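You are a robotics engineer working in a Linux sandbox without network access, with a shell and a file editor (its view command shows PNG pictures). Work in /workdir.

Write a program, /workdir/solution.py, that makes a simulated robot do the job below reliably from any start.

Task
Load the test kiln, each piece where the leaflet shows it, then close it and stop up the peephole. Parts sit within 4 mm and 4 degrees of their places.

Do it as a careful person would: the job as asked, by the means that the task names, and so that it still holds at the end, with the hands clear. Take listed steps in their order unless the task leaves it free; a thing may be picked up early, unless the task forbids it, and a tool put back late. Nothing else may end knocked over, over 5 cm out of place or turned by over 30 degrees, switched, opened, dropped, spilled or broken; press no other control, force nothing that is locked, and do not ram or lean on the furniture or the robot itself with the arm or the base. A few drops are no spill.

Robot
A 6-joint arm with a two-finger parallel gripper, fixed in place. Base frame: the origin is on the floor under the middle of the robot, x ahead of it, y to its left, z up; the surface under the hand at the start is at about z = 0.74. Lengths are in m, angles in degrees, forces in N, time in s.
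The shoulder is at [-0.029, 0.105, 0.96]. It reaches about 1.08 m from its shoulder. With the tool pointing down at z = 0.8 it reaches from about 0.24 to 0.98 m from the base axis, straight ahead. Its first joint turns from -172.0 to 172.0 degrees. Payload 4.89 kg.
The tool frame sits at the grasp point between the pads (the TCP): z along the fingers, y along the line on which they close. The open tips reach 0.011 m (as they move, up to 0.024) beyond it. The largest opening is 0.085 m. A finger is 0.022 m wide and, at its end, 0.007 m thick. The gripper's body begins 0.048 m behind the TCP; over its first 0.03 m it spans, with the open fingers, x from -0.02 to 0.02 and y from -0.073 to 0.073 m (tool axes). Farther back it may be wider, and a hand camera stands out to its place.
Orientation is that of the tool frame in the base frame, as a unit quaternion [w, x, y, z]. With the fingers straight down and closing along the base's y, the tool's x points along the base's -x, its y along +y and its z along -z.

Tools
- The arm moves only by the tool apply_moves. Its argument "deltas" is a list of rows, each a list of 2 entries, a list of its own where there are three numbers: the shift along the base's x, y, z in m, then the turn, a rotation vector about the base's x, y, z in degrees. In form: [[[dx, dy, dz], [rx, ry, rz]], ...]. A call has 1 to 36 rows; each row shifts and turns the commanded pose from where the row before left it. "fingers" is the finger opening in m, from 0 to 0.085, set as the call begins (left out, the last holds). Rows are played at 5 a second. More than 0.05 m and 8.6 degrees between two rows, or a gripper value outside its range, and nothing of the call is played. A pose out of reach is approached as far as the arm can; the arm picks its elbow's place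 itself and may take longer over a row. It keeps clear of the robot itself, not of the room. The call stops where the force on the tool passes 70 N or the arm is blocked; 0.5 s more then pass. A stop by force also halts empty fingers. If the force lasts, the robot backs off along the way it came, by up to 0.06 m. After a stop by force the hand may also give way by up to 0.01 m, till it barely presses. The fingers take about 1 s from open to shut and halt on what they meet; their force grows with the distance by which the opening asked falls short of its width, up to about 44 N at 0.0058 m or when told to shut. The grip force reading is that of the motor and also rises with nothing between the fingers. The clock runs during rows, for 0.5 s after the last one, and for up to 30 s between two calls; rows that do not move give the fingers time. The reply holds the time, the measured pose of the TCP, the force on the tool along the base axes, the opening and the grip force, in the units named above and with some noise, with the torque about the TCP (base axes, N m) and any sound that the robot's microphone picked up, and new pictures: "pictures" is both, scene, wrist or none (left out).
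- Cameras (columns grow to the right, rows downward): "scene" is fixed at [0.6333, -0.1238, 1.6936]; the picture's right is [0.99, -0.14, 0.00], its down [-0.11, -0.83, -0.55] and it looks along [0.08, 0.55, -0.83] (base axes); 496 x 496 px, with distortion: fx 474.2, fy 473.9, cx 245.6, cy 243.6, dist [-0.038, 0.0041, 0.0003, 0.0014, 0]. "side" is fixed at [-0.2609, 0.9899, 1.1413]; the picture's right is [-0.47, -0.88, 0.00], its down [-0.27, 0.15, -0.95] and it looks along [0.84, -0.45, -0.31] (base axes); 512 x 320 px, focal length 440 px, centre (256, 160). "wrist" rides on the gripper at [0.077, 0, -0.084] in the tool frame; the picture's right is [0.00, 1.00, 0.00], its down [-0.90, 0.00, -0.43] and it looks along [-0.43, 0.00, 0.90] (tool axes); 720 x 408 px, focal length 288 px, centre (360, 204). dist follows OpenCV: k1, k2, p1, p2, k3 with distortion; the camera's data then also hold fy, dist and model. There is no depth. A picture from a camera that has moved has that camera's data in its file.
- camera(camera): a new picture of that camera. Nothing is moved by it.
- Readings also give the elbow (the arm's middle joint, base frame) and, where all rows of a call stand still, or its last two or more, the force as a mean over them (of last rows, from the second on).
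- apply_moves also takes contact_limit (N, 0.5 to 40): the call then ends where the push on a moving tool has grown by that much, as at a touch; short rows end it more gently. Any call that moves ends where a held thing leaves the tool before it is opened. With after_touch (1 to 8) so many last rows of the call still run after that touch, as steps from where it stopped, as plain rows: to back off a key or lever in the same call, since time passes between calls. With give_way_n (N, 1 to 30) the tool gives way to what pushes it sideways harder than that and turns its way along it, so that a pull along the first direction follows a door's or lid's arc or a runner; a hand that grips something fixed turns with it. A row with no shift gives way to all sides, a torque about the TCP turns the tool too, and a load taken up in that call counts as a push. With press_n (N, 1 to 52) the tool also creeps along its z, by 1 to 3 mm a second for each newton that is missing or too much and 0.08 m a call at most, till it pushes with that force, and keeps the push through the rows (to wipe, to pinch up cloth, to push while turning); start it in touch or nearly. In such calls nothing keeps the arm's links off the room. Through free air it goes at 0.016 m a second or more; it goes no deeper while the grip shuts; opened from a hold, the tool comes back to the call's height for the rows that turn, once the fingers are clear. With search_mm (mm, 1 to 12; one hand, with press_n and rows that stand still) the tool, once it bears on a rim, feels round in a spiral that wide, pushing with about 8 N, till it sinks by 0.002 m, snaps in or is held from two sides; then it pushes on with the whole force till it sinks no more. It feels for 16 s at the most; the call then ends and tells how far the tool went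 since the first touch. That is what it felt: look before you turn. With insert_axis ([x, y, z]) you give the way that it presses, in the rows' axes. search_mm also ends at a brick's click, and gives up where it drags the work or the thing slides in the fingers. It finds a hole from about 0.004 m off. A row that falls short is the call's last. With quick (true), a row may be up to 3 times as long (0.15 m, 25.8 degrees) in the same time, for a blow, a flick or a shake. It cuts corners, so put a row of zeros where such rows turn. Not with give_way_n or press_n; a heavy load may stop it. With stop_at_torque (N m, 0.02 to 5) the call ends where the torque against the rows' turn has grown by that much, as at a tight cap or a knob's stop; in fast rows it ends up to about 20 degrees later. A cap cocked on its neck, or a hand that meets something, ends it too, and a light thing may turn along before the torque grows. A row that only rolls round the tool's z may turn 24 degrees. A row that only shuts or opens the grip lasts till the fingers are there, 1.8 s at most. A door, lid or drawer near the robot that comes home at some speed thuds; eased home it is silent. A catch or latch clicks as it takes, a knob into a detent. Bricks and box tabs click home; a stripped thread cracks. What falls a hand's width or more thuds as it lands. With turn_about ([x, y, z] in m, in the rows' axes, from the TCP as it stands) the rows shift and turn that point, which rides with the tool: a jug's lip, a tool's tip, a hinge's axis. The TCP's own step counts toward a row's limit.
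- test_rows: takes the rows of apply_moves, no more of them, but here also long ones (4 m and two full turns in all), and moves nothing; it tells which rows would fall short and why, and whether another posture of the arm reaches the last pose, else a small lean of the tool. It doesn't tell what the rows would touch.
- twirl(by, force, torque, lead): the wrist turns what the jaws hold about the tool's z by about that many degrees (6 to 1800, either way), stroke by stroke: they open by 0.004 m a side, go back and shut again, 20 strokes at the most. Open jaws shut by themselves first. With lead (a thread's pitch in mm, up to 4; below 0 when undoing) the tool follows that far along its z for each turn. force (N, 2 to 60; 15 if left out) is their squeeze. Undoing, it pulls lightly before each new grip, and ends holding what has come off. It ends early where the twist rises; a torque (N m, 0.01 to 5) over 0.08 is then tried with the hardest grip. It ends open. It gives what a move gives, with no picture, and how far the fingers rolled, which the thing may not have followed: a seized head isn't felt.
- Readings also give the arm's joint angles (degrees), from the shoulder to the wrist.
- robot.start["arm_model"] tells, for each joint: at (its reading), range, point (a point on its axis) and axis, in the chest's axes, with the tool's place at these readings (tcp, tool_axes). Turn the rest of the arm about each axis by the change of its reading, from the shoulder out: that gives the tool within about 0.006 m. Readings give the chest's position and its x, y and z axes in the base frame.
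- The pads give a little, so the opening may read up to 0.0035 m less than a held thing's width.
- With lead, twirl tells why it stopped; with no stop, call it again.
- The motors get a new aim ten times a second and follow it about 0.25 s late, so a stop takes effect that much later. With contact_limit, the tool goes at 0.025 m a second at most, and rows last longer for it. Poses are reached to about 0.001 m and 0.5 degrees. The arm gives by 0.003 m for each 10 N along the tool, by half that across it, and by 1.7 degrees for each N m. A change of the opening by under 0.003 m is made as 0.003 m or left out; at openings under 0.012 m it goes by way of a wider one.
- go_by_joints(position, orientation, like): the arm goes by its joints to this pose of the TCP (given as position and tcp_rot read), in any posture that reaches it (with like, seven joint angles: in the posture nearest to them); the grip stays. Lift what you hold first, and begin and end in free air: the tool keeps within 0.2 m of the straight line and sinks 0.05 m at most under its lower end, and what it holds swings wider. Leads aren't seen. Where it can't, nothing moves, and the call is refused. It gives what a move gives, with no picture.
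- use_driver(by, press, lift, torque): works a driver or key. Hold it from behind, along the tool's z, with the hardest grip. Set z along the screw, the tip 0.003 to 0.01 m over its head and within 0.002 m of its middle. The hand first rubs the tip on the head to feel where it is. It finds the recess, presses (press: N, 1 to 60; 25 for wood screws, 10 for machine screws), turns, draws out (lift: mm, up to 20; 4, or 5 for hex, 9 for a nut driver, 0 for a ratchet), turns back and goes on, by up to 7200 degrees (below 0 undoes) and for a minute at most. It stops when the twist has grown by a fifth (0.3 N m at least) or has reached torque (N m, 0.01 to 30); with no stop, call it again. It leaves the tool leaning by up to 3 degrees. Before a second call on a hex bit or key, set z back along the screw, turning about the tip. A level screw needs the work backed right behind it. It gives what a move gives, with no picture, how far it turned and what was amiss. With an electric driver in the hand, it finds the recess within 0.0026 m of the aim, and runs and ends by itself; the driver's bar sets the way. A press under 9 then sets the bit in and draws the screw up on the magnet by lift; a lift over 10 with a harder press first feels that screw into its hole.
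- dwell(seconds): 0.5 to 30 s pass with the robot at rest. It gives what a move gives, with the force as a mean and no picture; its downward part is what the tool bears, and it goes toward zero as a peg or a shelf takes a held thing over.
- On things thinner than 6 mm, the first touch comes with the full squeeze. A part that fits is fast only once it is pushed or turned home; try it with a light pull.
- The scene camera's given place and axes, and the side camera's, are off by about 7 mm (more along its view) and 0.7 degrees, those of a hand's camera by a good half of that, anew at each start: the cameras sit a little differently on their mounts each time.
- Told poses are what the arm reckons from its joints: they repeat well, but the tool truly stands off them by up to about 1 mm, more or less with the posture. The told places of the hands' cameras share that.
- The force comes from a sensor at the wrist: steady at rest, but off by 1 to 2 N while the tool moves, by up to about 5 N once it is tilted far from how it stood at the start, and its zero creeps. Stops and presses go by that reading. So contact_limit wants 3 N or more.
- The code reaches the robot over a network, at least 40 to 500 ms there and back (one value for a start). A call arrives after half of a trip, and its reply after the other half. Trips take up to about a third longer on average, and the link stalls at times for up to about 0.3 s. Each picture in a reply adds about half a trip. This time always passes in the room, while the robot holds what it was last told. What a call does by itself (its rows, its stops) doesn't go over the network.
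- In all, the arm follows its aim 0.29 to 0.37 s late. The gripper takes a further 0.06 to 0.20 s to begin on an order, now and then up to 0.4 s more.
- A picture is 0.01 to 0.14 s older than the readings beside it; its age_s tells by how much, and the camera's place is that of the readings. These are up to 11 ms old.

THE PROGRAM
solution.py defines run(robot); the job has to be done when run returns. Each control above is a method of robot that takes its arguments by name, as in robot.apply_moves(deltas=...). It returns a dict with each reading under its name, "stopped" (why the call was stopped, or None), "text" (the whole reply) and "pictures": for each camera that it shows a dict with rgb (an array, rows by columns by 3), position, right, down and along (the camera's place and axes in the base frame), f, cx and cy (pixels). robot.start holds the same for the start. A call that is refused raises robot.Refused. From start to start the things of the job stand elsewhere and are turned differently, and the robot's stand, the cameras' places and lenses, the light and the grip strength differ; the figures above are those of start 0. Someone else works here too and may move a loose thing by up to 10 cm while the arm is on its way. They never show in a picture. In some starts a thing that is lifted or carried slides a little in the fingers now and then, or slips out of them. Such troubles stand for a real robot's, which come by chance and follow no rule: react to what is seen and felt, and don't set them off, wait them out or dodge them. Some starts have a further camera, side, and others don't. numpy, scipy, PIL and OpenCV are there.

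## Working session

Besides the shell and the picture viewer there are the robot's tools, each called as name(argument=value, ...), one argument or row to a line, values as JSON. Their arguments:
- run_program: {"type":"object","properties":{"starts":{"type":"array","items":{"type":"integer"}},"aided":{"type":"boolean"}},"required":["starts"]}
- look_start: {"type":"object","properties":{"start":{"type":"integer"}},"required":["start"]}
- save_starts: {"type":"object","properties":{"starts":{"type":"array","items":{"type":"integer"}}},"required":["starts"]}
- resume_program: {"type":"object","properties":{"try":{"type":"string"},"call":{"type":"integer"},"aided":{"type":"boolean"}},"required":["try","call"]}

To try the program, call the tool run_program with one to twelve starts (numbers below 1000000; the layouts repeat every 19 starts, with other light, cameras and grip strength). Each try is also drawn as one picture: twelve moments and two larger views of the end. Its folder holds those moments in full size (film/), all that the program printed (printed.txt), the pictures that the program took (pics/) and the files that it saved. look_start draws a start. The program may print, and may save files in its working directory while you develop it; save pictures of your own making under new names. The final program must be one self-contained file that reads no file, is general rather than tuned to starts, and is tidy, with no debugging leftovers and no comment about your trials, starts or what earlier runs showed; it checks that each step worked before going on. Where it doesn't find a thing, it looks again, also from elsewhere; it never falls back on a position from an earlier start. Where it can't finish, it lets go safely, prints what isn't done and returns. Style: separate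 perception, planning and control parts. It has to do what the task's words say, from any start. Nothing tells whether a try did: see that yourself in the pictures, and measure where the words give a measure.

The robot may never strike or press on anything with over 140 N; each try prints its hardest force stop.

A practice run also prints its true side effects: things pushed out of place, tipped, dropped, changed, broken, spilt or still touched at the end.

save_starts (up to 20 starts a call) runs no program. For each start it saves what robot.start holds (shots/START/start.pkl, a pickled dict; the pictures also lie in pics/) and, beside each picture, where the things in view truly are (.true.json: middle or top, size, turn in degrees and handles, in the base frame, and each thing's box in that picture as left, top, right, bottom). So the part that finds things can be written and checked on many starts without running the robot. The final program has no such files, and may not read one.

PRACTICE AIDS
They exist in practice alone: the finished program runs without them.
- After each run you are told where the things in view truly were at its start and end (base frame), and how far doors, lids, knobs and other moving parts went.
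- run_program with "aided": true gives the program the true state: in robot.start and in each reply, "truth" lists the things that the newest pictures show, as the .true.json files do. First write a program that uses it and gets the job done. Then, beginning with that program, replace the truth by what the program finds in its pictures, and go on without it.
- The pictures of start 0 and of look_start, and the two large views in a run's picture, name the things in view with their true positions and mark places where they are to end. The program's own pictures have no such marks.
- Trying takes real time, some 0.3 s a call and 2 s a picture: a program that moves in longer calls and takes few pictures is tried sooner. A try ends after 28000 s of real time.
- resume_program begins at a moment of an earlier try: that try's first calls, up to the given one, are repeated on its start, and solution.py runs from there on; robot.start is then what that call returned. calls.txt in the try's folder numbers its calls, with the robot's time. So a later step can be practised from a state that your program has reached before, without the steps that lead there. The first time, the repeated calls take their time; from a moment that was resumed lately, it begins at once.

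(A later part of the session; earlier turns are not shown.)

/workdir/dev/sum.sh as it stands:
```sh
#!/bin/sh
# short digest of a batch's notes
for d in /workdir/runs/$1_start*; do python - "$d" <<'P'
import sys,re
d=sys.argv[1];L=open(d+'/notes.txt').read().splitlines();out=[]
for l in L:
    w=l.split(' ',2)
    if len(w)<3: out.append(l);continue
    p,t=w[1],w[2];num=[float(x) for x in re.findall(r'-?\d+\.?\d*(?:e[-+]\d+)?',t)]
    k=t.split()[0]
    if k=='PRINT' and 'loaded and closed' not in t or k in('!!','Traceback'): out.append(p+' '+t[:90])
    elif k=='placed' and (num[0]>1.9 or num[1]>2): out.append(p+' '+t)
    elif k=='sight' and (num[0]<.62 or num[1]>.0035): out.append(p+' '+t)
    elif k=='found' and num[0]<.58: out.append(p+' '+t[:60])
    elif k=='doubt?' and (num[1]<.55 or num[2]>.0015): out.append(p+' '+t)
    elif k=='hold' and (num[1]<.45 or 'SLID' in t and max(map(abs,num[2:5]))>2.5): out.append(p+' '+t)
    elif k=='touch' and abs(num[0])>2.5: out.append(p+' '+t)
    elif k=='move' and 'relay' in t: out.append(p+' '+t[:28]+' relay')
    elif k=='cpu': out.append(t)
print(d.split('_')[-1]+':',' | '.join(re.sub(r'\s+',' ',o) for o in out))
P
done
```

run_program(
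  starts=[201,205,211,212,213,214,215,216,217,218,219,220],
  aided=true,
)

```text
start 201: the program ran to its end; ended at 690 s after 281 calls; force stops 0; side effects: none; picture: runs/031_start201/film.png
truly, at the start (base frame, m): kiln prop middle [0.784, 0.004, 0.759], turned 29.0 degrees; kiln shelf middle [0.615, -0.211, 0.744], turned -125.0 degrees; kiln prop middle [0.697, -0.261, 0.759], turned -136.0 degrees; kiln shelf middle [0.462, -0.307, 0.744], turned -54.0 degrees; pink unfired dish middle [0.345, -0.399, 0.751], turned 60.0 degrees; yellow unfired dish middle [0.114, -0.702, 0.751], turned -37.0 degrees; blue unfired cup middle [0.325, -0.492, 0.759], turned 54.0 degrees; green unfired vase middle [0.244, -0.5, 0.761], turned 133.0 degrees; purple unfired bowl middle [0.608, -0.607, 0.754], turned -46.0 degrees; witness cone pack middle [0.259, -0.835, 0.758], turned -67.0 degrees; kiln wall section middle [0.862, -0.311, 0.795], turned 40.0 degrees; kiln lid middle [0.352, -0.712, 0.766], turned -138.0 degrees; peephole bung middle [0.188, -0.615, 0.752], turned -21.0 degrees
truly, at the end (base frame, m): kiln prop middle [0.488, -0.431, 0.802], turned -135.0 degrees; kiln shelf middle [0.498, -0.491, 0.825], turned -135.0 degrees; kiln prop middle [0.56, -0.502, 0.802], turned 45.0 degrees; kiln shelf middle [0.548, -0.441, 0.825], turned 45.0 degrees; pink unfired dish middle [0.545, -0.445, 0.794], turned 65.0 degrees; yellow unfired dish middle [0.501, -0.489, 0.794], turned -26.0 degrees; blue unfired cup middle [0.572, -0.465, 0.849], turned 47.0 degrees; green unfired vase middle [0.522, -0.515, 0.851], turned -137.0 degrees; purple unfired bowl middle [0.525, -0.418, 0.844], turned 36.0 degrees; witness cone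 pack middle [0.475, -0.468, 0.848], turned 45.0 degrees; kiln wall section middle [0.524, -0.467, 0.83], turned -135.0 degrees; kiln lid middle [0.524, -0.466, 0.904], turned -135.0 degrees; peephole bung middle [0.431, -0.424, 0.848], turned -135.0 degrees; test kiln leaflet middle [0.734, -0.712, 0.873], turned -127.0 degrees
The kiln is loaded and closed, and the peephole is stopped.

start 205: the program ran to its end; ended at 1036 s after 427 calls; force stops 0; side effects: none; picture: runs/031_start205/film.png
truly, at the start (base frame, m): kiln prop middle [0.292, 0.666, 0.759], turned -53.0 degrees; kiln shelf middle [0.416, 0.625, 0.744], turned -44.0 degrees; kiln prop middle [0.376, 0.88, 0.759], turned -104.0 degrees; kiln shelf middle [0.472, 0.565, 0.744], turned -55.0 degrees; pink unfired dish middle [0.512, 0.46, 0.751], turned -16.0 degrees; yellow unfired dish middle [0.612, 0.335, 0.751], turned 79.0 degrees; blue unfired cup middle [0.717, 0.359, 0.759], turned -156.0 degrees; green unfired vase middle [0.784, 0.252, 0.761], turned -155.0 degrees; purple unfired bowl middle [0.888, 0.404, 0.754], turned -45.0 degrees; witness cone pack middle [0.775, 0.166, 0.758], turned 159.0 degrees; kiln wall section middle [0.539, 0.784, 0.795], turned -46.0 degrees; kiln lid middle [0.995, 0.236, 0.766], turned -127.0 degrees; peephole bung middle [0.906, 0.09, 0.752], turned -75.0 degrees
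truly, at the end (base frame, m): kiln prop middle [0.715, 0.559, 0.802], turned 135.0 degrees; kiln shelf middle [0.703, 0.498, 0.825], turned -45.0 degrees; kiln prop middle [0.643, 0.487, 0.802], turned 135.0 degrees; kiln shelf middle [0.654, 0.547, 0.825], turned -45.0 degrees; pink unfired dish middle [0.657, 0.545, 0.794], turned -37.0 degrees; yellow unfired dish middle [0.701, 0.501, 0.794], turned 14.0 degrees; blue unfired cup middle [0.678, 0.571, 0.849], turned 86.0 degrees; green unfired vase middle [0.727, 0.522, 0.851], turned -150.0 degrees; purple unfired bowl middle [0.631, 0.524, 0.844], turned -4.0 degrees; kiln wall section middle [0.679, 0.524, 0.83], turned -45.0 degrees; kiln lid middle [0.678, 0.524, 0.904], turned -134.0 degrees; peephole bung middle [0.636, 0.431, 0.848], turned -45.0 degrees; test kiln leaflet middle [0.911, 0.755, 0.873], turned -48.0 degrees
prop: a move was stopped in row 6: the held thing left the tool
an outlook is left out: there is no clear way
wall section: something in the kiln is out of place
The kiln is loaded and closed, and the peephole is stopped.

start 211: the program ran to its end; ended at 737 s after 308 calls; force stops 0; side effects: none; picture: runs/031_start211/film.png
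truly, at the start (base frame, m): kiln prop middle [0.23, 0.721, 0.759], turned -30.0 degrees; kiln shelf middle [0.386, 0.714, 0.744], turned -32.0 degrees; kiln prop middle [0.312, 0.805, 0.759], turned 127.0 degrees; kiln shelf middle [0.444, 0.616, 0.744], turned -19.0 degrees; pink unfired dish middle [0.549, 0.44, 0.751], turned -22.0 degrees; yellow unfired dish middle [0.761, 0.4, 0.751], turned -86.0 degrees; blue unfired cup middle [0.614, 0.374, 0.759], turned -101.0 degrees; green unfired vase middle [0.783, 0.213, 0.761], turned -120.0 degrees; purple unfired bowl middle [0.842, 0.48, 0.754], turned -67.0 degrees; witness cone pack middle [0.946, 0.159, 0.758], turned 60.0 degrees; kiln wall section middle [0.521, 0.93, 0.795], turned -37.0 degrees; kiln lid middle [0.963, 0.356, 0.766], turned -48.0 degrees; peephole bung middle [0.849, 0.137, 0.752], turned 22.0 degrees
truly, at the end (base frame, m): kiln prop middle [0.607, 0.524, 0.802], turned 135.0 degrees; kiln shelf middle [0.668, 0.533, 0.825], turned -45.0 degrees; kiln prop middle [0.679, 0.595, 0.802], turned -45.0 degrees; kiln shelf middle [0.618, 0.583, 0.825], turned -45.0 degrees; pink unfired dish middle [0.621, 0.581, 0.794], turned -48.0 degrees; yellow unfired dish middle [0.665, 0.537, 0.794], turned -112.0 degrees; blue unfired cup middle [0.641, 0.607, 0.849], turned -168.0 degrees; green unfired vase middle [0.691, 0.557, 0.851], turned -72.0 degrees; purple unfired bowl middle [0.596, 0.56, 0.844], turned -89.0 degrees; witness cone pack middle [0.645, 0.51, 0.848], turned 135.0 degrees; kiln wall section middle [0.644, 0.559, 0.83], turned -45.0 degrees; kiln lid middle [0.643, 0.559, 0.904], turned -45.0 degrees; peephole bung middle [0.601, 0.466, 0.848], turned -45.0 degrees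; test kiln leaflet middle [0.893, 0.77, 0.873], turned -43.0 degrees
The kiln is loaded and closed, and the peephole is stopped.

start 212: the program ran to its end; ended at 840 s after 337 calls; force stops 0; side effects: none; picture: runs/031_start212/film.png
truly, at the start (base frame, m): kiln prop middle [0.247, 0.756, 0.759], turned 121.0 degrees; kiln shelf middle [0.365, 0.702, 0.744], turned -53.0 degrees; kiln prop middle [0.278, 0.861, 0.759], turned 125.0 degrees; kiln shelf middle [0.43, 0.618, 0.744], turned -16.0 degrees; pink unfired dish middle [0.521, 0.421, 0.751], turned 78.0 degrees; yellow unfired dish middle [0.59, 0.346, 0.751], turned -9.0 degrees; blue unfired cup middle [0.684, 0.305, 0.759], turned 160.0 degrees; green unfired vase middle [0.779, 0.499, 0.761], turned 84.0 degrees; purple unfired bowl middle [0.654, 0.414, 0.754], turned 135.0 degrees; witness cone pack middle [0.861, 0.142, 0.758], turned -23.0 degrees; kiln wall section middle [0.435, 0.973, 0.795], turned 90.0 degrees; kiln lid middle [0.901, 0.368, 0.766], turned -44.0 degrees; peephole bung middle [0.813, 0.267, 0.752], turned -142.0 degrees
truly, at the end (base frame, m): kiln prop middle [0.643, 0.631, 0.802], turned -45.0 degrees; kiln shelf middle [0.633, 0.57, 0.825], turned -45.0 degrees; kiln prop middle [0.572, 0.559, 0.802], turned -45.0 degrees; kiln shelf middle [0.583, 0.619, 0.825], turned -45.0 degrees; pink unfired dish middle [0.587, 0.617, 0.794], turned 121.0 degrees; yellow unfired dish middle [0.63, 0.573, 0.794], turned -54.0 degrees; blue unfired cup middle [0.606, 0.642, 0.849], turned 109.0 degrees; green unfired vase middle [0.655, 0.593, 0.851], turned 90.0 degrees; purple unfired bowl middle [0.56, 0.596, 0.844], turned 160.0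 degrees; witness cone pack middle [0.609, 0.546, 0.848], turned -45.0 degrees; kiln wall section middle [0.609, 0.595, 0.83], turned -45.0 degrees; kiln lid middle [0.609, 0.595, 0.904], turned -45.0 degrees; peephole bung middle [0.565, 0.502, 0.848], turned -45.0 degrees; test kiln leaflet middle [0.838, 0.813, 0.873], turned -50.0 degrees
lid: the lid is not where it was
The kiln is loaded and closed, and the peephole is stopped.

start 213: the program ran to its end; ended at 537 s after 223 calls; force stops 0; side effects: kiln prop0 on the floor; picture: runs/031_start213/film.png
truly, at the start (base frame, m): kiln prop middle [0.278, 0.692, 0.759], turned -59.0 degrees; kiln shelf middle [0.42, 0.616, 0.744], turned -41.0 degrees; kiln prop middle [0.362, 0.716, 0.759], turned -37.0 degrees; kiln shelf middle [0.468, 0.515, 0.744], turned 175.0 degrees; pink unfired dish middle [0.554, 0.406, 0.751], turned -164.0 degrees; yellow unfired dish middle [0.609, 0.354, 0.751], turned -77.0 degrees; blue unfired cup middle [0.72, 0.347, 0.759], turned 175.0 degrees; green unfired vase middle [0.83, 0.2, 0.761], turned -52.0 degrees; purple unfired bowl middle [0.793, 0.658, 0.754], turned -15.0 degrees; witness cone pack middle [0.801, 0.136, 0.758], turned 67.0 degrees; kiln wall section middle [0.491, 0.817, 0.795], turned -50.0 degrees; kiln lid middle [1.009, 0.31, 0.766], turned -130.0 degrees; peephole bung middle [0.895, 0.082, 0.752], turned -76.0 degrees
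truly, at the end (base frame, m): kiln prop middle [0.156, 0.499, 0.019], turned -167.0 degrees; kiln shelf middle [0.42, 0.616, 0.744], turned -41.0 degrees; kiln prop middle [0.715, 0.559, 0.802], turned 135.0 degrees; kiln shelf middle [0.468, 0.515, 0.744], turned 175.0 degrees; pink unfired dish middle [0.656, 0.545, 0.794], turned 165.0 degrees; yellow unfired dish middle [0.701, 0.502, 0.794], turned -143.0 degrees; blue unfired cup middle [0.72, 0.347, 0.759], turned 175.0 degrees; green unfired vase middle [0.83, 0.2, 0.761], turned -52.0 degrees; purple unfired bowl middle [0.793, 0.658, 0.754], turned -15.0 degrees; witness cone pack middle [0.801, 0.136, 0.758], turned 67.0 degrees; kiln wall section middle [0.491, 0.817, 0.795], turned -50.0 degrees; kiln lid middle [1.009, 0.31, 0.766], turned -130.0 degrees; peephole bung middle [0.895, 0.082, 0.752], turned -76.0 degrees; test kiln leaflet middle [0.875, 0.803, 0.873], turned -45.0 degrees
pink dish: the pink dish is not where it was
prop: a move was stopped in row 6: the held thing left the tool
prop: a move was stopped in row 6: the held thing left the tool
prop: the prop is not where it was
prop: the prop is not where it was
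prop: the prop is not where it was
prop: the prop is not where it was
prop: the prop is not where it was
prop: the prop is not where it was
prop: the prop is not where it was
Given up (too many attempts). Not in place: prop, shelf, shelf, green vase, blue cup, cone pack, purple bowl, wall section, lid, bung.

start 214: the program ran to its end; ended at 781 s after 290 calls; force stops 0; side effects: none; picture: runs/031_start214/film.png
truly, at the start (base frame, m): kiln prop middle [0.243, 0.676, 0.759], turned 39.0 degrees; kiln shelf middle [0.308, 0.642, 0.744], turned -41.0 degrees; kiln prop middle [0.139, 0.771, 0.759], turned -77.0 degrees; kiln shelf middle [0.364, 0.571, 0.744], turned -48.0 degrees; pink unfired dish middle [0.912, 0.181, 0.751], turned -148.0 degrees; yellow unfired dish middle [0.737, 0.485, 0.751], turned 144.0 degrees; blue unfired cup middle [0.785, 0.098, 0.759], turned 142.0 degrees; green unfired vase middle [0.458, 0.461, 0.761], turned 72.0 degrees; purple unfired bowl middle [0.71, 0.262, 0.754], turned -26.0 degrees; witness cone pack middle [0.612, 0.334, 0.758], turned -113.0 degrees; kiln wall section middle [0.378, 0.923, 0.795], turned 72.0 degrees; kiln lid middle [0.846, 0.361, 0.766], turned -35.0 degrees; peephole bung middle [0.529, 0.368, 0.752], turned 43.0 degrees
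truly, at the end (base frame, m): kiln prop middle [0.608, 0.595, 0.802], turned -45.0 degrees; kiln shelf middle [0.598, 0.534, 0.825], turned -45.0 degrees; kiln prop middle [0.537, 0.524, 0.802], turned 135.0 degrees; kiln shelf middle [0.548, 0.583, 0.825], turned -45.0 degrees; pink unfired dish middle [0.551, 0.581, 0.794], turned -70.0 degrees; yellow unfired dish middle [0.594, 0.537, 0.794], turned 148.0 degrees; blue unfired cup middle [0.571, 0.607, 0.849], turned 107.0 degrees; green unfired vase middle [0.62, 0.557, 0.851], turned 56.0 degrees; purple unfired bowl middle [0.524, 0.56, 0.844], turned -75.0 degrees; witness cone pack middle [0.573, 0.51, 0.848], turned -44.0 degrees; kiln wall section middle [0.573, 0.559, 0.83], turned -45.0 degrees; kiln lid middle [0.572, 0.559, 0.904], turned -45.0 degrees; peephole bung middle [0.53, 0.466, 0.848], turned -45.0 degrees; test kiln leaflet middle [0.737, 0.747, 0.873], turned -37.0 degrees
The kiln is loaded and closed, and the peephole is stopped.

start 215: the program ran to its end; ended at 641 s after 279 calls; force stops 0; side effects: none; picture: runs/031_start215/film.png
truly, at the start (base frame, m): kiln prop middle [0.191, 0.754, 0.759], turned -40.0 degrees; kiln shelf middle [0.329, 0.698, 0.744], turned -52.0 degrees; kiln prop middle [0.242, 0.815, 0.759], turned 147.0 degrees; kiln shelf middle [0.403, 0.554, 0.744], turned 63.0 degrees; pink unfired dish middle [0.519, 0.465, 0.751], turned 103.0 degrees; yellow unfired dish middle [0.603, 0.38, 0.751], turned 51.0 degrees; blue unfired cup middle [0.734, 0.395, 0.759], turned 0.0 degrees; green unfired vase middle [0.712, 0.709, 0.761], turned 57.0 degrees; purple unfired bowl middle [0.785, 0.241, 0.754], turned -158.0 degrees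; witness cone pack middle [0.783, 0.473, 0.758], turned -168.0 degrees; kiln wall section middle [0.451, 0.854, 0.795], turned -39.0 degrees; kiln lid middle [0.948, 0.325, 0.766], turned 45.0 degrees; peephole bung middle [0.644, 0.441, 0.752], turned -45.0 degrees
truly, at the end (base frame, m): kiln prop middle [0.572, 0.559, 0.802], turned 135.0 degrees; kiln shelf middle [0.633, 0.569, 0.825], turned -45.0 degrees; kiln prop middle [0.644, 0.63, 0.802], turned -45.0 degrees; kiln shelf middle [0.583, 0.618, 0.825], turned 135.0 degrees; pink unfired dish middle [0.586, 0.617, 0.794], turned 106.0 degrees; yellow unfired dish middle [0.631, 0.572, 0.794], turned -28.0 degrees; blue unfired cup middle [0.607, 0.642, 0.849], turned -58.0 degrees; green unfired vase middle [0.656, 0.592, 0.851], turned 89.0 degrees; purple unfired bowl middle [0.56, 0.596, 0.844], turned 169.0 degrees; witness cone pack middle [0.609, 0.546, 0.848], turned 135.0 degrees; kiln wall section middle [0.609, 0.594, 0.83], turned -45.0 degrees; kiln lid middle [0.608, 0.595, 0.904], turned 45.0 degrees; peephole bung middle [0.565, 0.501, 0.848], turned -45.0 degrees; test kiln leaflet middle [0.829, 0.83, 0.873], turned -37.0 degrees
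The kiln is loaded and closed, and the peephole is stopped.

start 216: the program ran to its end; ended at 714 s after 285 calls; force stops 0; side effects: none; picture: runs/031_start216/film.png
truly, at the start (base frame, m): kiln prop middle [0.119, 0.641, 0.759], turned -42.0 degrees; kiln shelf middle [0.2, 0.689, 0.744], turned 59.0 degrees; kiln prop middle [0.092, 0.822, 0.759], turned -13.0 degrees; kiln shelf middle [0.306, 0.614, 0.744], turned -57.0 degrees; pink unfired dish middle [0.5, 0.274, 0.751], turned -69.0 degrees; yellow unfired dish middle [0.372, 0.391, 0.751], turned 7.0 degrees; blue unfired cup middle [0.633, 0.17, 0.759], turned 170.0 degrees; green unfired vase middle [0.667, 0.539, 0.761], turned 152.0 degrees; purple unfired bowl middle [0.3, 0.464, 0.754], turned -114.0 degrees; witness cone pack middle [0.66, 0.094, 0.758], turned 13.0 degrees; kiln wall section middle [0.309, 0.904, 0.795], turned 145.0 degrees; kiln lid middle [0.733, 0.346, 0.766], turned -60.0 degrees; peephole bung middle [0.85, 0.209, 0.752], turned -83.0 degrees
truly, at the end (base frame, m): kiln prop middle [0.503, 0.559, 0.802], turned 135.0 degrees; kiln shelf middle [0.492, 0.499, 0.825], turned -45.0 degrees; kiln prop middle [0.431, 0.488, 0.802], turned -45.0 degrees; kiln shelf middle [0.441, 0.548, 0.825], turned -45.0 degrees; pink unfired dish middle [0.445, 0.546, 0.794], turned -29.0 degrees; yellow unfired dish middle [0.489, 0.502, 0.794], turned -46.0 degrees; blue unfired cup middle [0.464, 0.572, 0.849], turned 155.0 degrees; green unfired vase middle [0.515, 0.523, 0.851], turned 153.0 degrees; purple unfired bowl middle [0.418, 0.525, 0.844], turned -83.0 degrees; witness cone pack middle [0.468, 0.475, 0.848], turned 135.0 degrees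; kiln wall section middle [0.468, 0.524, 0.83], turned -45.0 degrees; kiln lid middle [0.467, 0.524, 0.904], turned -45.0 degrees; peephole bung middle [0.424, 0.43, 0.848], turned -45.0 degrees; test kiln leaflet middle [0.691, 0.743, 0.873], turned -39.0 degrees
The kiln is loaded and closed, and the peephole is stopped.

start 217: the program ran to its end; ended at 812 s after 322 calls; force stops 0; side effects: none; picture: runs/031_start217/film.png
truly, at the start (base frame, m): kiln prop middle [0.254, 0.719, 0.759], turned -20.0 degrees; kiln shelf middle [0.385, 0.689, 0.744], turned -41.0 degrees; kiln prop middle [0.299, 0.835, 0.759], turned -50.0 degrees; kiln shelf middle [0.442, 0.622, 0.744], turned -48.0 degrees; pink unfired dish middle [0.502, 0.465, 0.751], turned 115.0 degrees; yellow unfired dish middle [0.957, 0.128, 0.751], turned -14.0 degrees; blue unfired cup middle [0.726, 0.383, 0.759], turned -87.0 degrees; green unfired vase middle [0.747, 0.227, 0.761], turned 20.0 degrees; purple unfired bowl middle [0.853, 0.517, 0.754], turned -84.0 degrees; witness cone pack middle [0.836, 0.201, 0.758], turned 109.0 degrees; kiln wall section middle [0.466, 0.948, 0.795], turned -160.0 degrees; kiln lid middle [0.936, 0.349, 0.766], turned -54.0 degrees; peephole bung middle [0.694, 0.309, 0.752], turned -106.0 degrees
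truly, at the end (base frame, m): kiln prop middle [0.679, 0.594, 0.802], turned -45.0 degrees; kiln shelf middle [0.668, 0.534, 0.825], turned -45.0 degrees; kiln prop middle [0.607, 0.524, 0.802], turned 135.0 degrees; kiln shelf middle [0.617, 0.582, 0.825], turned -45.0 degrees; pink unfired dish middle [0.621, 0.58, 0.794], turned 104.0 degrees; yellow unfired dish middle [0.666, 0.537, 0.794], turned -25.0 degrees; blue unfired cup middle [0.642, 0.607, 0.849], turned -148.0 degrees; green unfired vase middle [0.691, 0.557, 0.851], turned 35.0 degrees; purple unfired bowl middle [0.595, 0.56, 0.844], turned -102.0 degrees; witness cone pack middle [0.645, 0.511, 0.848], turned 135.0 degrees; kiln wall section middle [0.644, 0.56, 0.83], turned -45.0 degrees; kiln lid middle [0.642, 0.559, 0.904], turned -45.0 degrees; peephole bung middle [0.601, 0.466, 0.848], turned -44.0 degrees; test kiln leaflet middle [0.882, 0.776, 0.873], turned -56.0 degrees
green vase: the green vase is not where it was
The kiln is loaded and closed, and the peephole is stopped.

start 218: the program ran to its end; ended at 1302 s after 536 calls; force stops 0; side effects: none; picture: runs/031_start218/film.png
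truly, at the start (base frame, m): kiln prop middle [0.424, 0.741, 0.759], turned -60.0 degrees; kiln shelf middle [0.335, 0.682, 0.744], turned 130.0 degrees; kiln prop middle [0.248, 0.754, 0.759], turned -67.0 degrees; kiln shelf middle [0.524, 0.447, 0.744], turned 35.0 degrees; pink unfired dish middle [0.607, 0.371, 0.751], turned 152.0 degrees; yellow unfired dish middle [0.714, 0.309, 0.751], turned 79.0 degrees; blue unfired cup middle [0.775, 0.165, 0.759], turned -88.0 degrees; green unfired vase middle [0.699, 0.428, 0.761], turned -43.0 degrees; purple unfired bowl middle [0.788, 0.623, 0.754], turned -122.0 degrees; witness cone pack middle [0.764, 0.513, 0.758], turned -143.0 degrees; kiln wall section middle [0.493, 0.932, 0.795], turned 56.0 degrees; kiln lid middle [0.892, 0.378, 0.766], turned 150.0 degrees; peephole bung middle [0.732, 0.218, 0.752], turned 99.0 degrees
truly, at the end (base frame, m): kiln prop middle [0.644, 0.63, 0.802], turned 135.0 degrees; kiln shelf middle [0.583, 0.618, 0.825], turned 135.0 degrees; kiln prop middle [0.573, 0.558, 0.802], turned 135.0 degrees; kiln shelf middle [0.634, 0.57, 0.825], turned 135.0 degrees; pink unfired dish middle [0.586, 0.616, 0.794], turned -129.0 degrees; yellow unfired dish middle [0.63, 0.572, 0.794], turned 1.0 degrees; blue unfired cup middle [0.607, 0.642, 0.849], turned 177.0 degrees; green unfired vase middle [0.656, 0.593, 0.851], turned -47.0 degrees; purple unfired bowl middle [0.561, 0.596, 0.844], turned -30.0 degrees; witness cone pack middle [0.61, 0.545, 0.848], turned 135.0 degrees; kiln wall section middle [0.609, 0.594, 0.83], turned -45.0 degrees; kiln lid middle [0.609, 0.593, 0.904], turned 135.0 degrees; peephole bung middle [0.566, 0.5, 0.848], turned -45.0 degrees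; test kiln leaflet middle [0.849, 0.799, 0.873], turned -42.0 degrees
wall section: something in the kiln is out of place
The kiln is loaded and closed, and the peephole is stopped.

start 219: the program ran to its end; ended at 1390 s after 568 calls; force stops 0; side effects: none; picture: runs/031_start219/film.png
truly, at the start (base frame, m): kiln prop middle [0.112, 0.722, 0.759], turned 120.0 degrees; kiln shelf middle [0.253, 0.609, 0.744], turned -28.0 degrees; kiln prop middle [0.181, 0.763, 0.759], turned -39.0 degrees; kiln shelf middle [0.343, 0.55, 0.744], turned 118.0 degrees; pink unfired dish middle [0.476, 0.362, 0.751], turned -5.0 degrees; yellow unfired dish middle [0.701, 0.172, 0.751], turned -59.0 degrees; blue unfired cup middle [0.726, 0.459, 0.759], turned -80.0 degrees; green unfired vase middle [0.426, 0.434, 0.761], turned 103.0 degrees; purple unfired bowl middle [0.566, 0.281, 0.754], turned 98.0 degrees; witness cone pack middle [0.64, 0.233, 0.758], turned 65.0 degrees; kiln wall section middle [0.316, 0.865, 0.795], turned 155.0 degrees; kiln lid middle [0.825, 0.331, 0.766], turned 127.0 degrees; peephole bung middle [0.761, 0.075, 0.752], turned 145.0 degrees
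truly, at the end (base frame, m): kiln prop middle [0.502, 0.488, 0.802], turned -45.0 degrees; kiln shelf middle [0.562, 0.498, 0.825], turned -45.0 degrees; kiln prop middle [0.573, 0.559, 0.802], turned -45.0 degrees; kiln shelf middle [0.512, 0.548, 0.825], turned 135.0 degrees; pink unfired dish middle [0.515, 0.545, 0.794], turned -35.0 degrees; yellow unfired dish middle [0.56, 0.502, 0.794], turned -60.0 degrees; blue unfired cup middle [0.536, 0.572, 0.849], turned -162.0 degrees; green unfired vase middle [0.586, 0.522, 0.851], turned 81.0 degrees; purple unfired bowl middle [0.489, 0.525, 0.844], turned -90.0 degrees; witness cone pack middle [0.538, 0.475, 0.848], turned 135.0 degrees; kiln wall section middle [0.538, 0.525, 0.83], turned -45.0 degrees; kiln lid middle [0.537, 0.524, 0.904], turned 135.0 degrees; peephole bung middle [0.494, 0.432, 0.848], turned -45.0 degrees; test kiln leaflet middle [0.723, 0.717, 0.873], turned -45.0 degrees
yellow dish: the fingers did not shut on the piece
wall section: something in the kiln is out of place
lid: something in the kiln is out of place
The kiln is loaded and closed, and the peephole is stopped.

start 220: the program ran to its end; ended at 1547 s after 668 calls; force stops 0; side effects: none; picture: runs/031_start220/film.png
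truly, at the start (base frame, m): kiln prop middle [0.784, 0.004, 0.759], turned 29.0 degrees; kiln shelf middle [0.615, -0.211, 0.744], turned -125.0 degrees; kiln prop middle [0.697, -0.261, 0.759], turned -136.0 degrees; kiln shelf middle [0.462, -0.307, 0.744], turned -54.0 degrees; pink unfired dish middle [0.345, -0.399, 0.751], turned 60.0 degrees; yellow unfired dish middle [0.114, -0.702, 0.751], turned -37.0 degrees; blue unfired cup middle [0.325, -0.492, 0.759], turned 54.0 degrees; green unfired vase middle [0.244, -0.5, 0.761], turned 133.0 degrees; purple unfired bowl middle [0.608, -0.607, 0.754], turned -46.0 degrees; witness cone pack middle [0.259, -0.835, 0.758], turned -67.0 degrees; kiln wall section middle [0.862, -0.311, 0.795], turned 40.0 degrees; kiln lid middle [0.352, -0.712, 0.766], turned -138.0 degrees; peephole bung middle [0.188, -0.615, 0.752], turned -21.0 degrees
truly, at the end (base frame, m): kiln prop middle [0.487, -0.431, 0.802], turned -136.0 degrees; kiln shelf middle [0.548, -0.442, 0.825], turned -135.0 degrees; kiln prop middle [0.559, -0.502, 0.802], turned 45.0 degrees; kiln shelf middle [0.498, -0.491, 0.825], turned -135.0 degrees; pink unfired dish middle [0.546, -0.445, 0.794], turned 63.0 degrees; yellow unfired dish middle [0.501, -0.49, 0.794], turned -27.0 degrees; blue unfired cup middle [0.571, -0.466, 0.849], turned -24.0 degrees; green unfired vase middle [0.522, -0.515, 0.851], turned 133.0 degrees; purple unfired bowl middle [0.525, -0.419, 0.844], turned -29.0 degrees; witness cone pack middle [0.476, -0.469, 0.848], turned 45.0 degrees; kiln wall section middle [0.524, -0.467, 0.83], turned -135.0 degrees; kiln lid middle [0.524, -0.467, 0.904], turned -135.0 degrees; peephole bung middle [0.431, -0.424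, 0.848], turned -135.0 degrees; test kiln leaflet middle [0.734, -0.712, 0.873], turned -127.0 degrees
shelf: a move was stopped in row 6: the held thing left the tool
shelf: the fingers met something
an outlook is left out: there is no clear way
wall section: something in the kiln is out of place
shelf: a move was stopped in row 6: the held thing left the tool
shelf: a move was stopped in row 5: the held thing left the tool
shelf: a move was stopped in row 6: the held thing left the tool
shelf: a move was stopped in row 23: the held thing left the tool
The kiln is loaded and closed, and the peephole is stopped.
```

```bash
cd /workdir && wc -l src/*.py && sh dev/sum.sh 031
```

```text
  172 src/a_geometry.py
  205 src/b_catalogue.py
  510 src/c_view.py
  170 src/d_scene.py
   92 src/e_arm.py
  263 src/f_plan.py
  133 src/g_control.py
  346 src/h_job.py
 1891 total
start201: p31 hold shelf 0.27 0.85 [0.1 0.2 4.8] [-0.2 -0.3 0.1] SLID | cpu 76 sim 689.4 pictures 75
start205: p17 touch -2.7 [0.4, -0.2, 1.1] 41.9 [ 0.4 0.1 -2.7] | p20 !! stopped in row 6: the held thing left the tool; the commanded pose is now the measured  | p20 PRINT prop: a move was stopped in row 6: the held thing left the tool | p76 hold shelf 0.14 0.87 [0.4 0. 2.6] [ 0.1 -0.3 -0. ] SLID | p79 PRINT an outlook is left out: there is no clear way | p79 PRINT wall section: something in the kiln is out of place | cpu 108 sim 1036.0 pictures 120
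start211: p25 hold prop 0.35 0.92 [-0. -0. 5.4] [-0. -0.6 -0.2] SLID | p35 hold shelf 0.17 0.84 [ 1.2 -0.1 4.5] [ 0. 1.8 -0.1] SLID | p69 hold bung 0.57 0.83 [-4.4 0.3 3.9] [-0.2 -3.1 0.1] SLID | p69 touch -3.6 [-1.8, -3.5, -0.9] 24.0 [-1.3 3.6 -2.3] | p78 placed bung [2.3 0.2] | cpu 74 sim 736.7 pictures 81
start212: p13 hold pink dish 0.24 0.83 [-0.1 0.1 -3.7] [ 0.1 1.8 -0. ] SLID | p40 sight green vase 0.78 [0.0043 0.0012] | p60 move wall section 12.3 2.5 [ relay | p71 sight lid 0.0 [0.0078 0.2673] | p71 PRINT lid: the lid is not where it was | p82 hold bung 0.62 0.75 [ 3.1 0.1 -3. ] [-0.2 -0.7 0.1] SLID | p82 touch 3.3 [-4.7, -3.2, -1.1] 23.9 [-0.6 -3.3 2.2] | cpu 89 sim 840.1 pictures 91
start213: p11 sight pink dish 0.31 [0.0218 0.0024] | p11 PRINT pink dish: the pink dish is not where it was | p18 hold pink dish 0.18 0.79 [-0.1 0.1 -4.4] [-0.2 -0.5 -0. ] SLID | p25 !! stopped in row 6: the held thing left the tool; the commanded pose is now the measured  | p25 PRINT prop: a move was stopped in row 6: the held thing left the tool | p35 !! stopped in row 6: the held thing left the tool; the commanded pose is now the measured  | p35 PRINT prop: a move was stopped in row 6: the held thing left the tool | p37 found prop 0.52 [-0.025 0.007 0.1 ] 0 | p40 sight prop 0.0 [0.0128 0.814 ] | p40 PRINT prop: the prop is not where it was | p42 found prop 0.5 None None | p50 found prop 0.55 [ 0.146 -0.401 0.017] 14 | p53 sight prop 0.15 [ 0.016 14.013] | p53 PRINT prop: the prop is not where it was | p55 found prop 0.55 [ 0.016 -0.008 0.1 ] 0 | p58 sight prop 0.0 [0.0132 0.5284] | p58 PRINT prop: the prop is not where it was | p63 sight prop 0.3 [0.0193 5.7066] | p63 PRINT prop: the prop is not where it was | p65 found prop 0.5 None None | p73 found prop 0.55 [ 0.145 -0.395 0.018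] 14 | p76 sight prop 0.0 [1.09000e-02 1.41621e+01] | p76 PRINT prop: the prop is not where it was | p81 sight prop 0.09 [0.0289 3.677 ] | p81 PRINT prop: the prop is not where it was | p86 sight prop 0.36 [0.0184 5.0184] | p86 PRINT prop: the prop is not where it was | p86 PRINT Given up (too many attempts). Not in place: prop, shelf, shelf, green vase, blue cup | cpu 71 sim 536.8 pictures 87
start214: p30 hold shelf 0.13 0.25 [ 0.1 0.2 -0.3] [-0.1 0.3 -0.6]  | p31 sight shelf 0.94 [0.0302 0.2134] | p72 touch -2.6 [-7.2, -4.8, -1.1] 24.0 [ 1. 2.6 -0.4] | p75 placed bung [1. 4.7] | cpu 77 sim 780.4 pictures 78
start215: p21 hold prop 0.31 0.88 [0.1 0. 4.9] [ 0. -0.2 -0.1] SLID | p59 hold wall section 0.23 0.74 [-0. -0.4 5.2] [0.8 0.1 0.1] SLID | p69 touch -3.4 [-7.0, -6.2, 0.6] 24.0 [-1.5 3.4 0.8] | cpu 71 sim 640.6 pictures 75
start216: p58 hold wall section 0.32 0.42 [-0.1 0.1 -1. ] [0.1 0. 0. ]  | p74 placed bung [2.1 3.9] | cpu 79 sim 714.0 pictures 77
start217: p37 sight green vase 0.0 [0.0099 0.0021] | p37 PRINT green vase: the green vase is not where it was | p61 move wall section 11.7 2.5 [ relay | p78 hold bung 0.67 0.8 [ 3.5 0.5 -3.6] [ 0.2 -0.8 1.5] SLID | p78 touch 4.0 [-3.7, -5.9, -0.6] 24.1 [-0.7 -4. 2.8] | p79 !! stopped in row 2: it sank and bears again, or is held from two sides; the commanded pos | p79 touch 4.5 [-0.8, 0.0, -1.3] 24.1 [ 1.4 -4.5 1.9] | cpu 81 sim 812.3 pictures 86
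start218: p49 sight purple bowl 0.59 [0.0008 0.001 ] | p56 doubt? prop 2 0.59 [0.0033 2.5273] | p83 PRINT wall section: something in the kiln is out of place | p142 placed bung [1.4 3.6] | cpu 121 sim 1301.3 pictures 145
start219: p15 PRINT yellow dish: the fingers did not shut on the piece | p61 doubt? cone pack 4 0.52 [0. 0.] | p61 doubt? prop 2 0.83 [0.0016 0.6841] | p61 doubt? yellow dish 1 0.77 [0.0017 0. ] | p91 PRINT wall section: something in the kiln is out of place | p131 doubt? cone pack 4 0.41 [0. 0.] | p134 sight cone pack 0.61 [0.0016 1.1431] | p140 doubt? purple bowl 2 0.46 [0. 0.] | p140 doubt? cone pack 2 0.5 [0. 0.] | p143 PRINT lid: something in the kiln is out of place | p158 sight bung 0.61 [0.002 0.7392] | p158 placed bung [2. 0.7] | cpu 135 sim 1390.2 pictures 161
start220: p25 hold prop 0.34 0.94 [-0.1 -0. 4.5] [ 0. -0. -0.2] SLID | p25 touch 5.4 [0.5, 0.2, 0.6] 17.9 [0.4 0.8 5.4] | p26 hold prop 0.29 0.95 [ 0.1 -0. 5.2] [ 0. -0.2 0. ] SLID | p26 touch 5.6 [0.3, -0.1, 0.3] 17.9 [ 0.1 -0.5 5.6] | p31 !! stopped in row 6: the held thing left the tool; the commanded pose is now the measured  | p31 PRINT shelf: a move was stopped in row 6: the held thing left the tool | p36 PRINT shelf: the fingers met something | p72 doubt? yellow dish 1 0.7 [0.0019 0. ] | p86 PRINT an outlook is left out: there is no clear way | p101 PRINT wall section: something in the kiln is out of place | p105 !! stopped in row 6: the held thing left the tool; the commanded pose is now the measured  | p105 PRINT shelf: a move was stopped in row 6: the held thing left the tool | p111 !! stopped in row 5: the held thing left the tool; the commanded pose is now the measured  | p111 PRINT shelf: a move was stopped in row 5: the held thing left the tool | p115 doubt? prop 2 0.9 [0.0019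 0.0032] | p126 !! stopped in row 6: the held thing left the tool; the commanded pose is now the measured  | p126 PRINT shelf: a move was stopped in row 6: the held thing left the tool | p132 !! stopped in row 23: the held thing left the tool; the commanded pose is now the measured | p132 PRINT shelf: a move was stopped in row 23: the held thing left the tool | p146 sight green vase 0.8 [0.0039 0.0009] | p175 hold wall section 0.18 0.75 [0.3 0.3 8. ] [-0.9 0. 0. ] SLID | cpu 153 sim 1546.4 pictures 191
```

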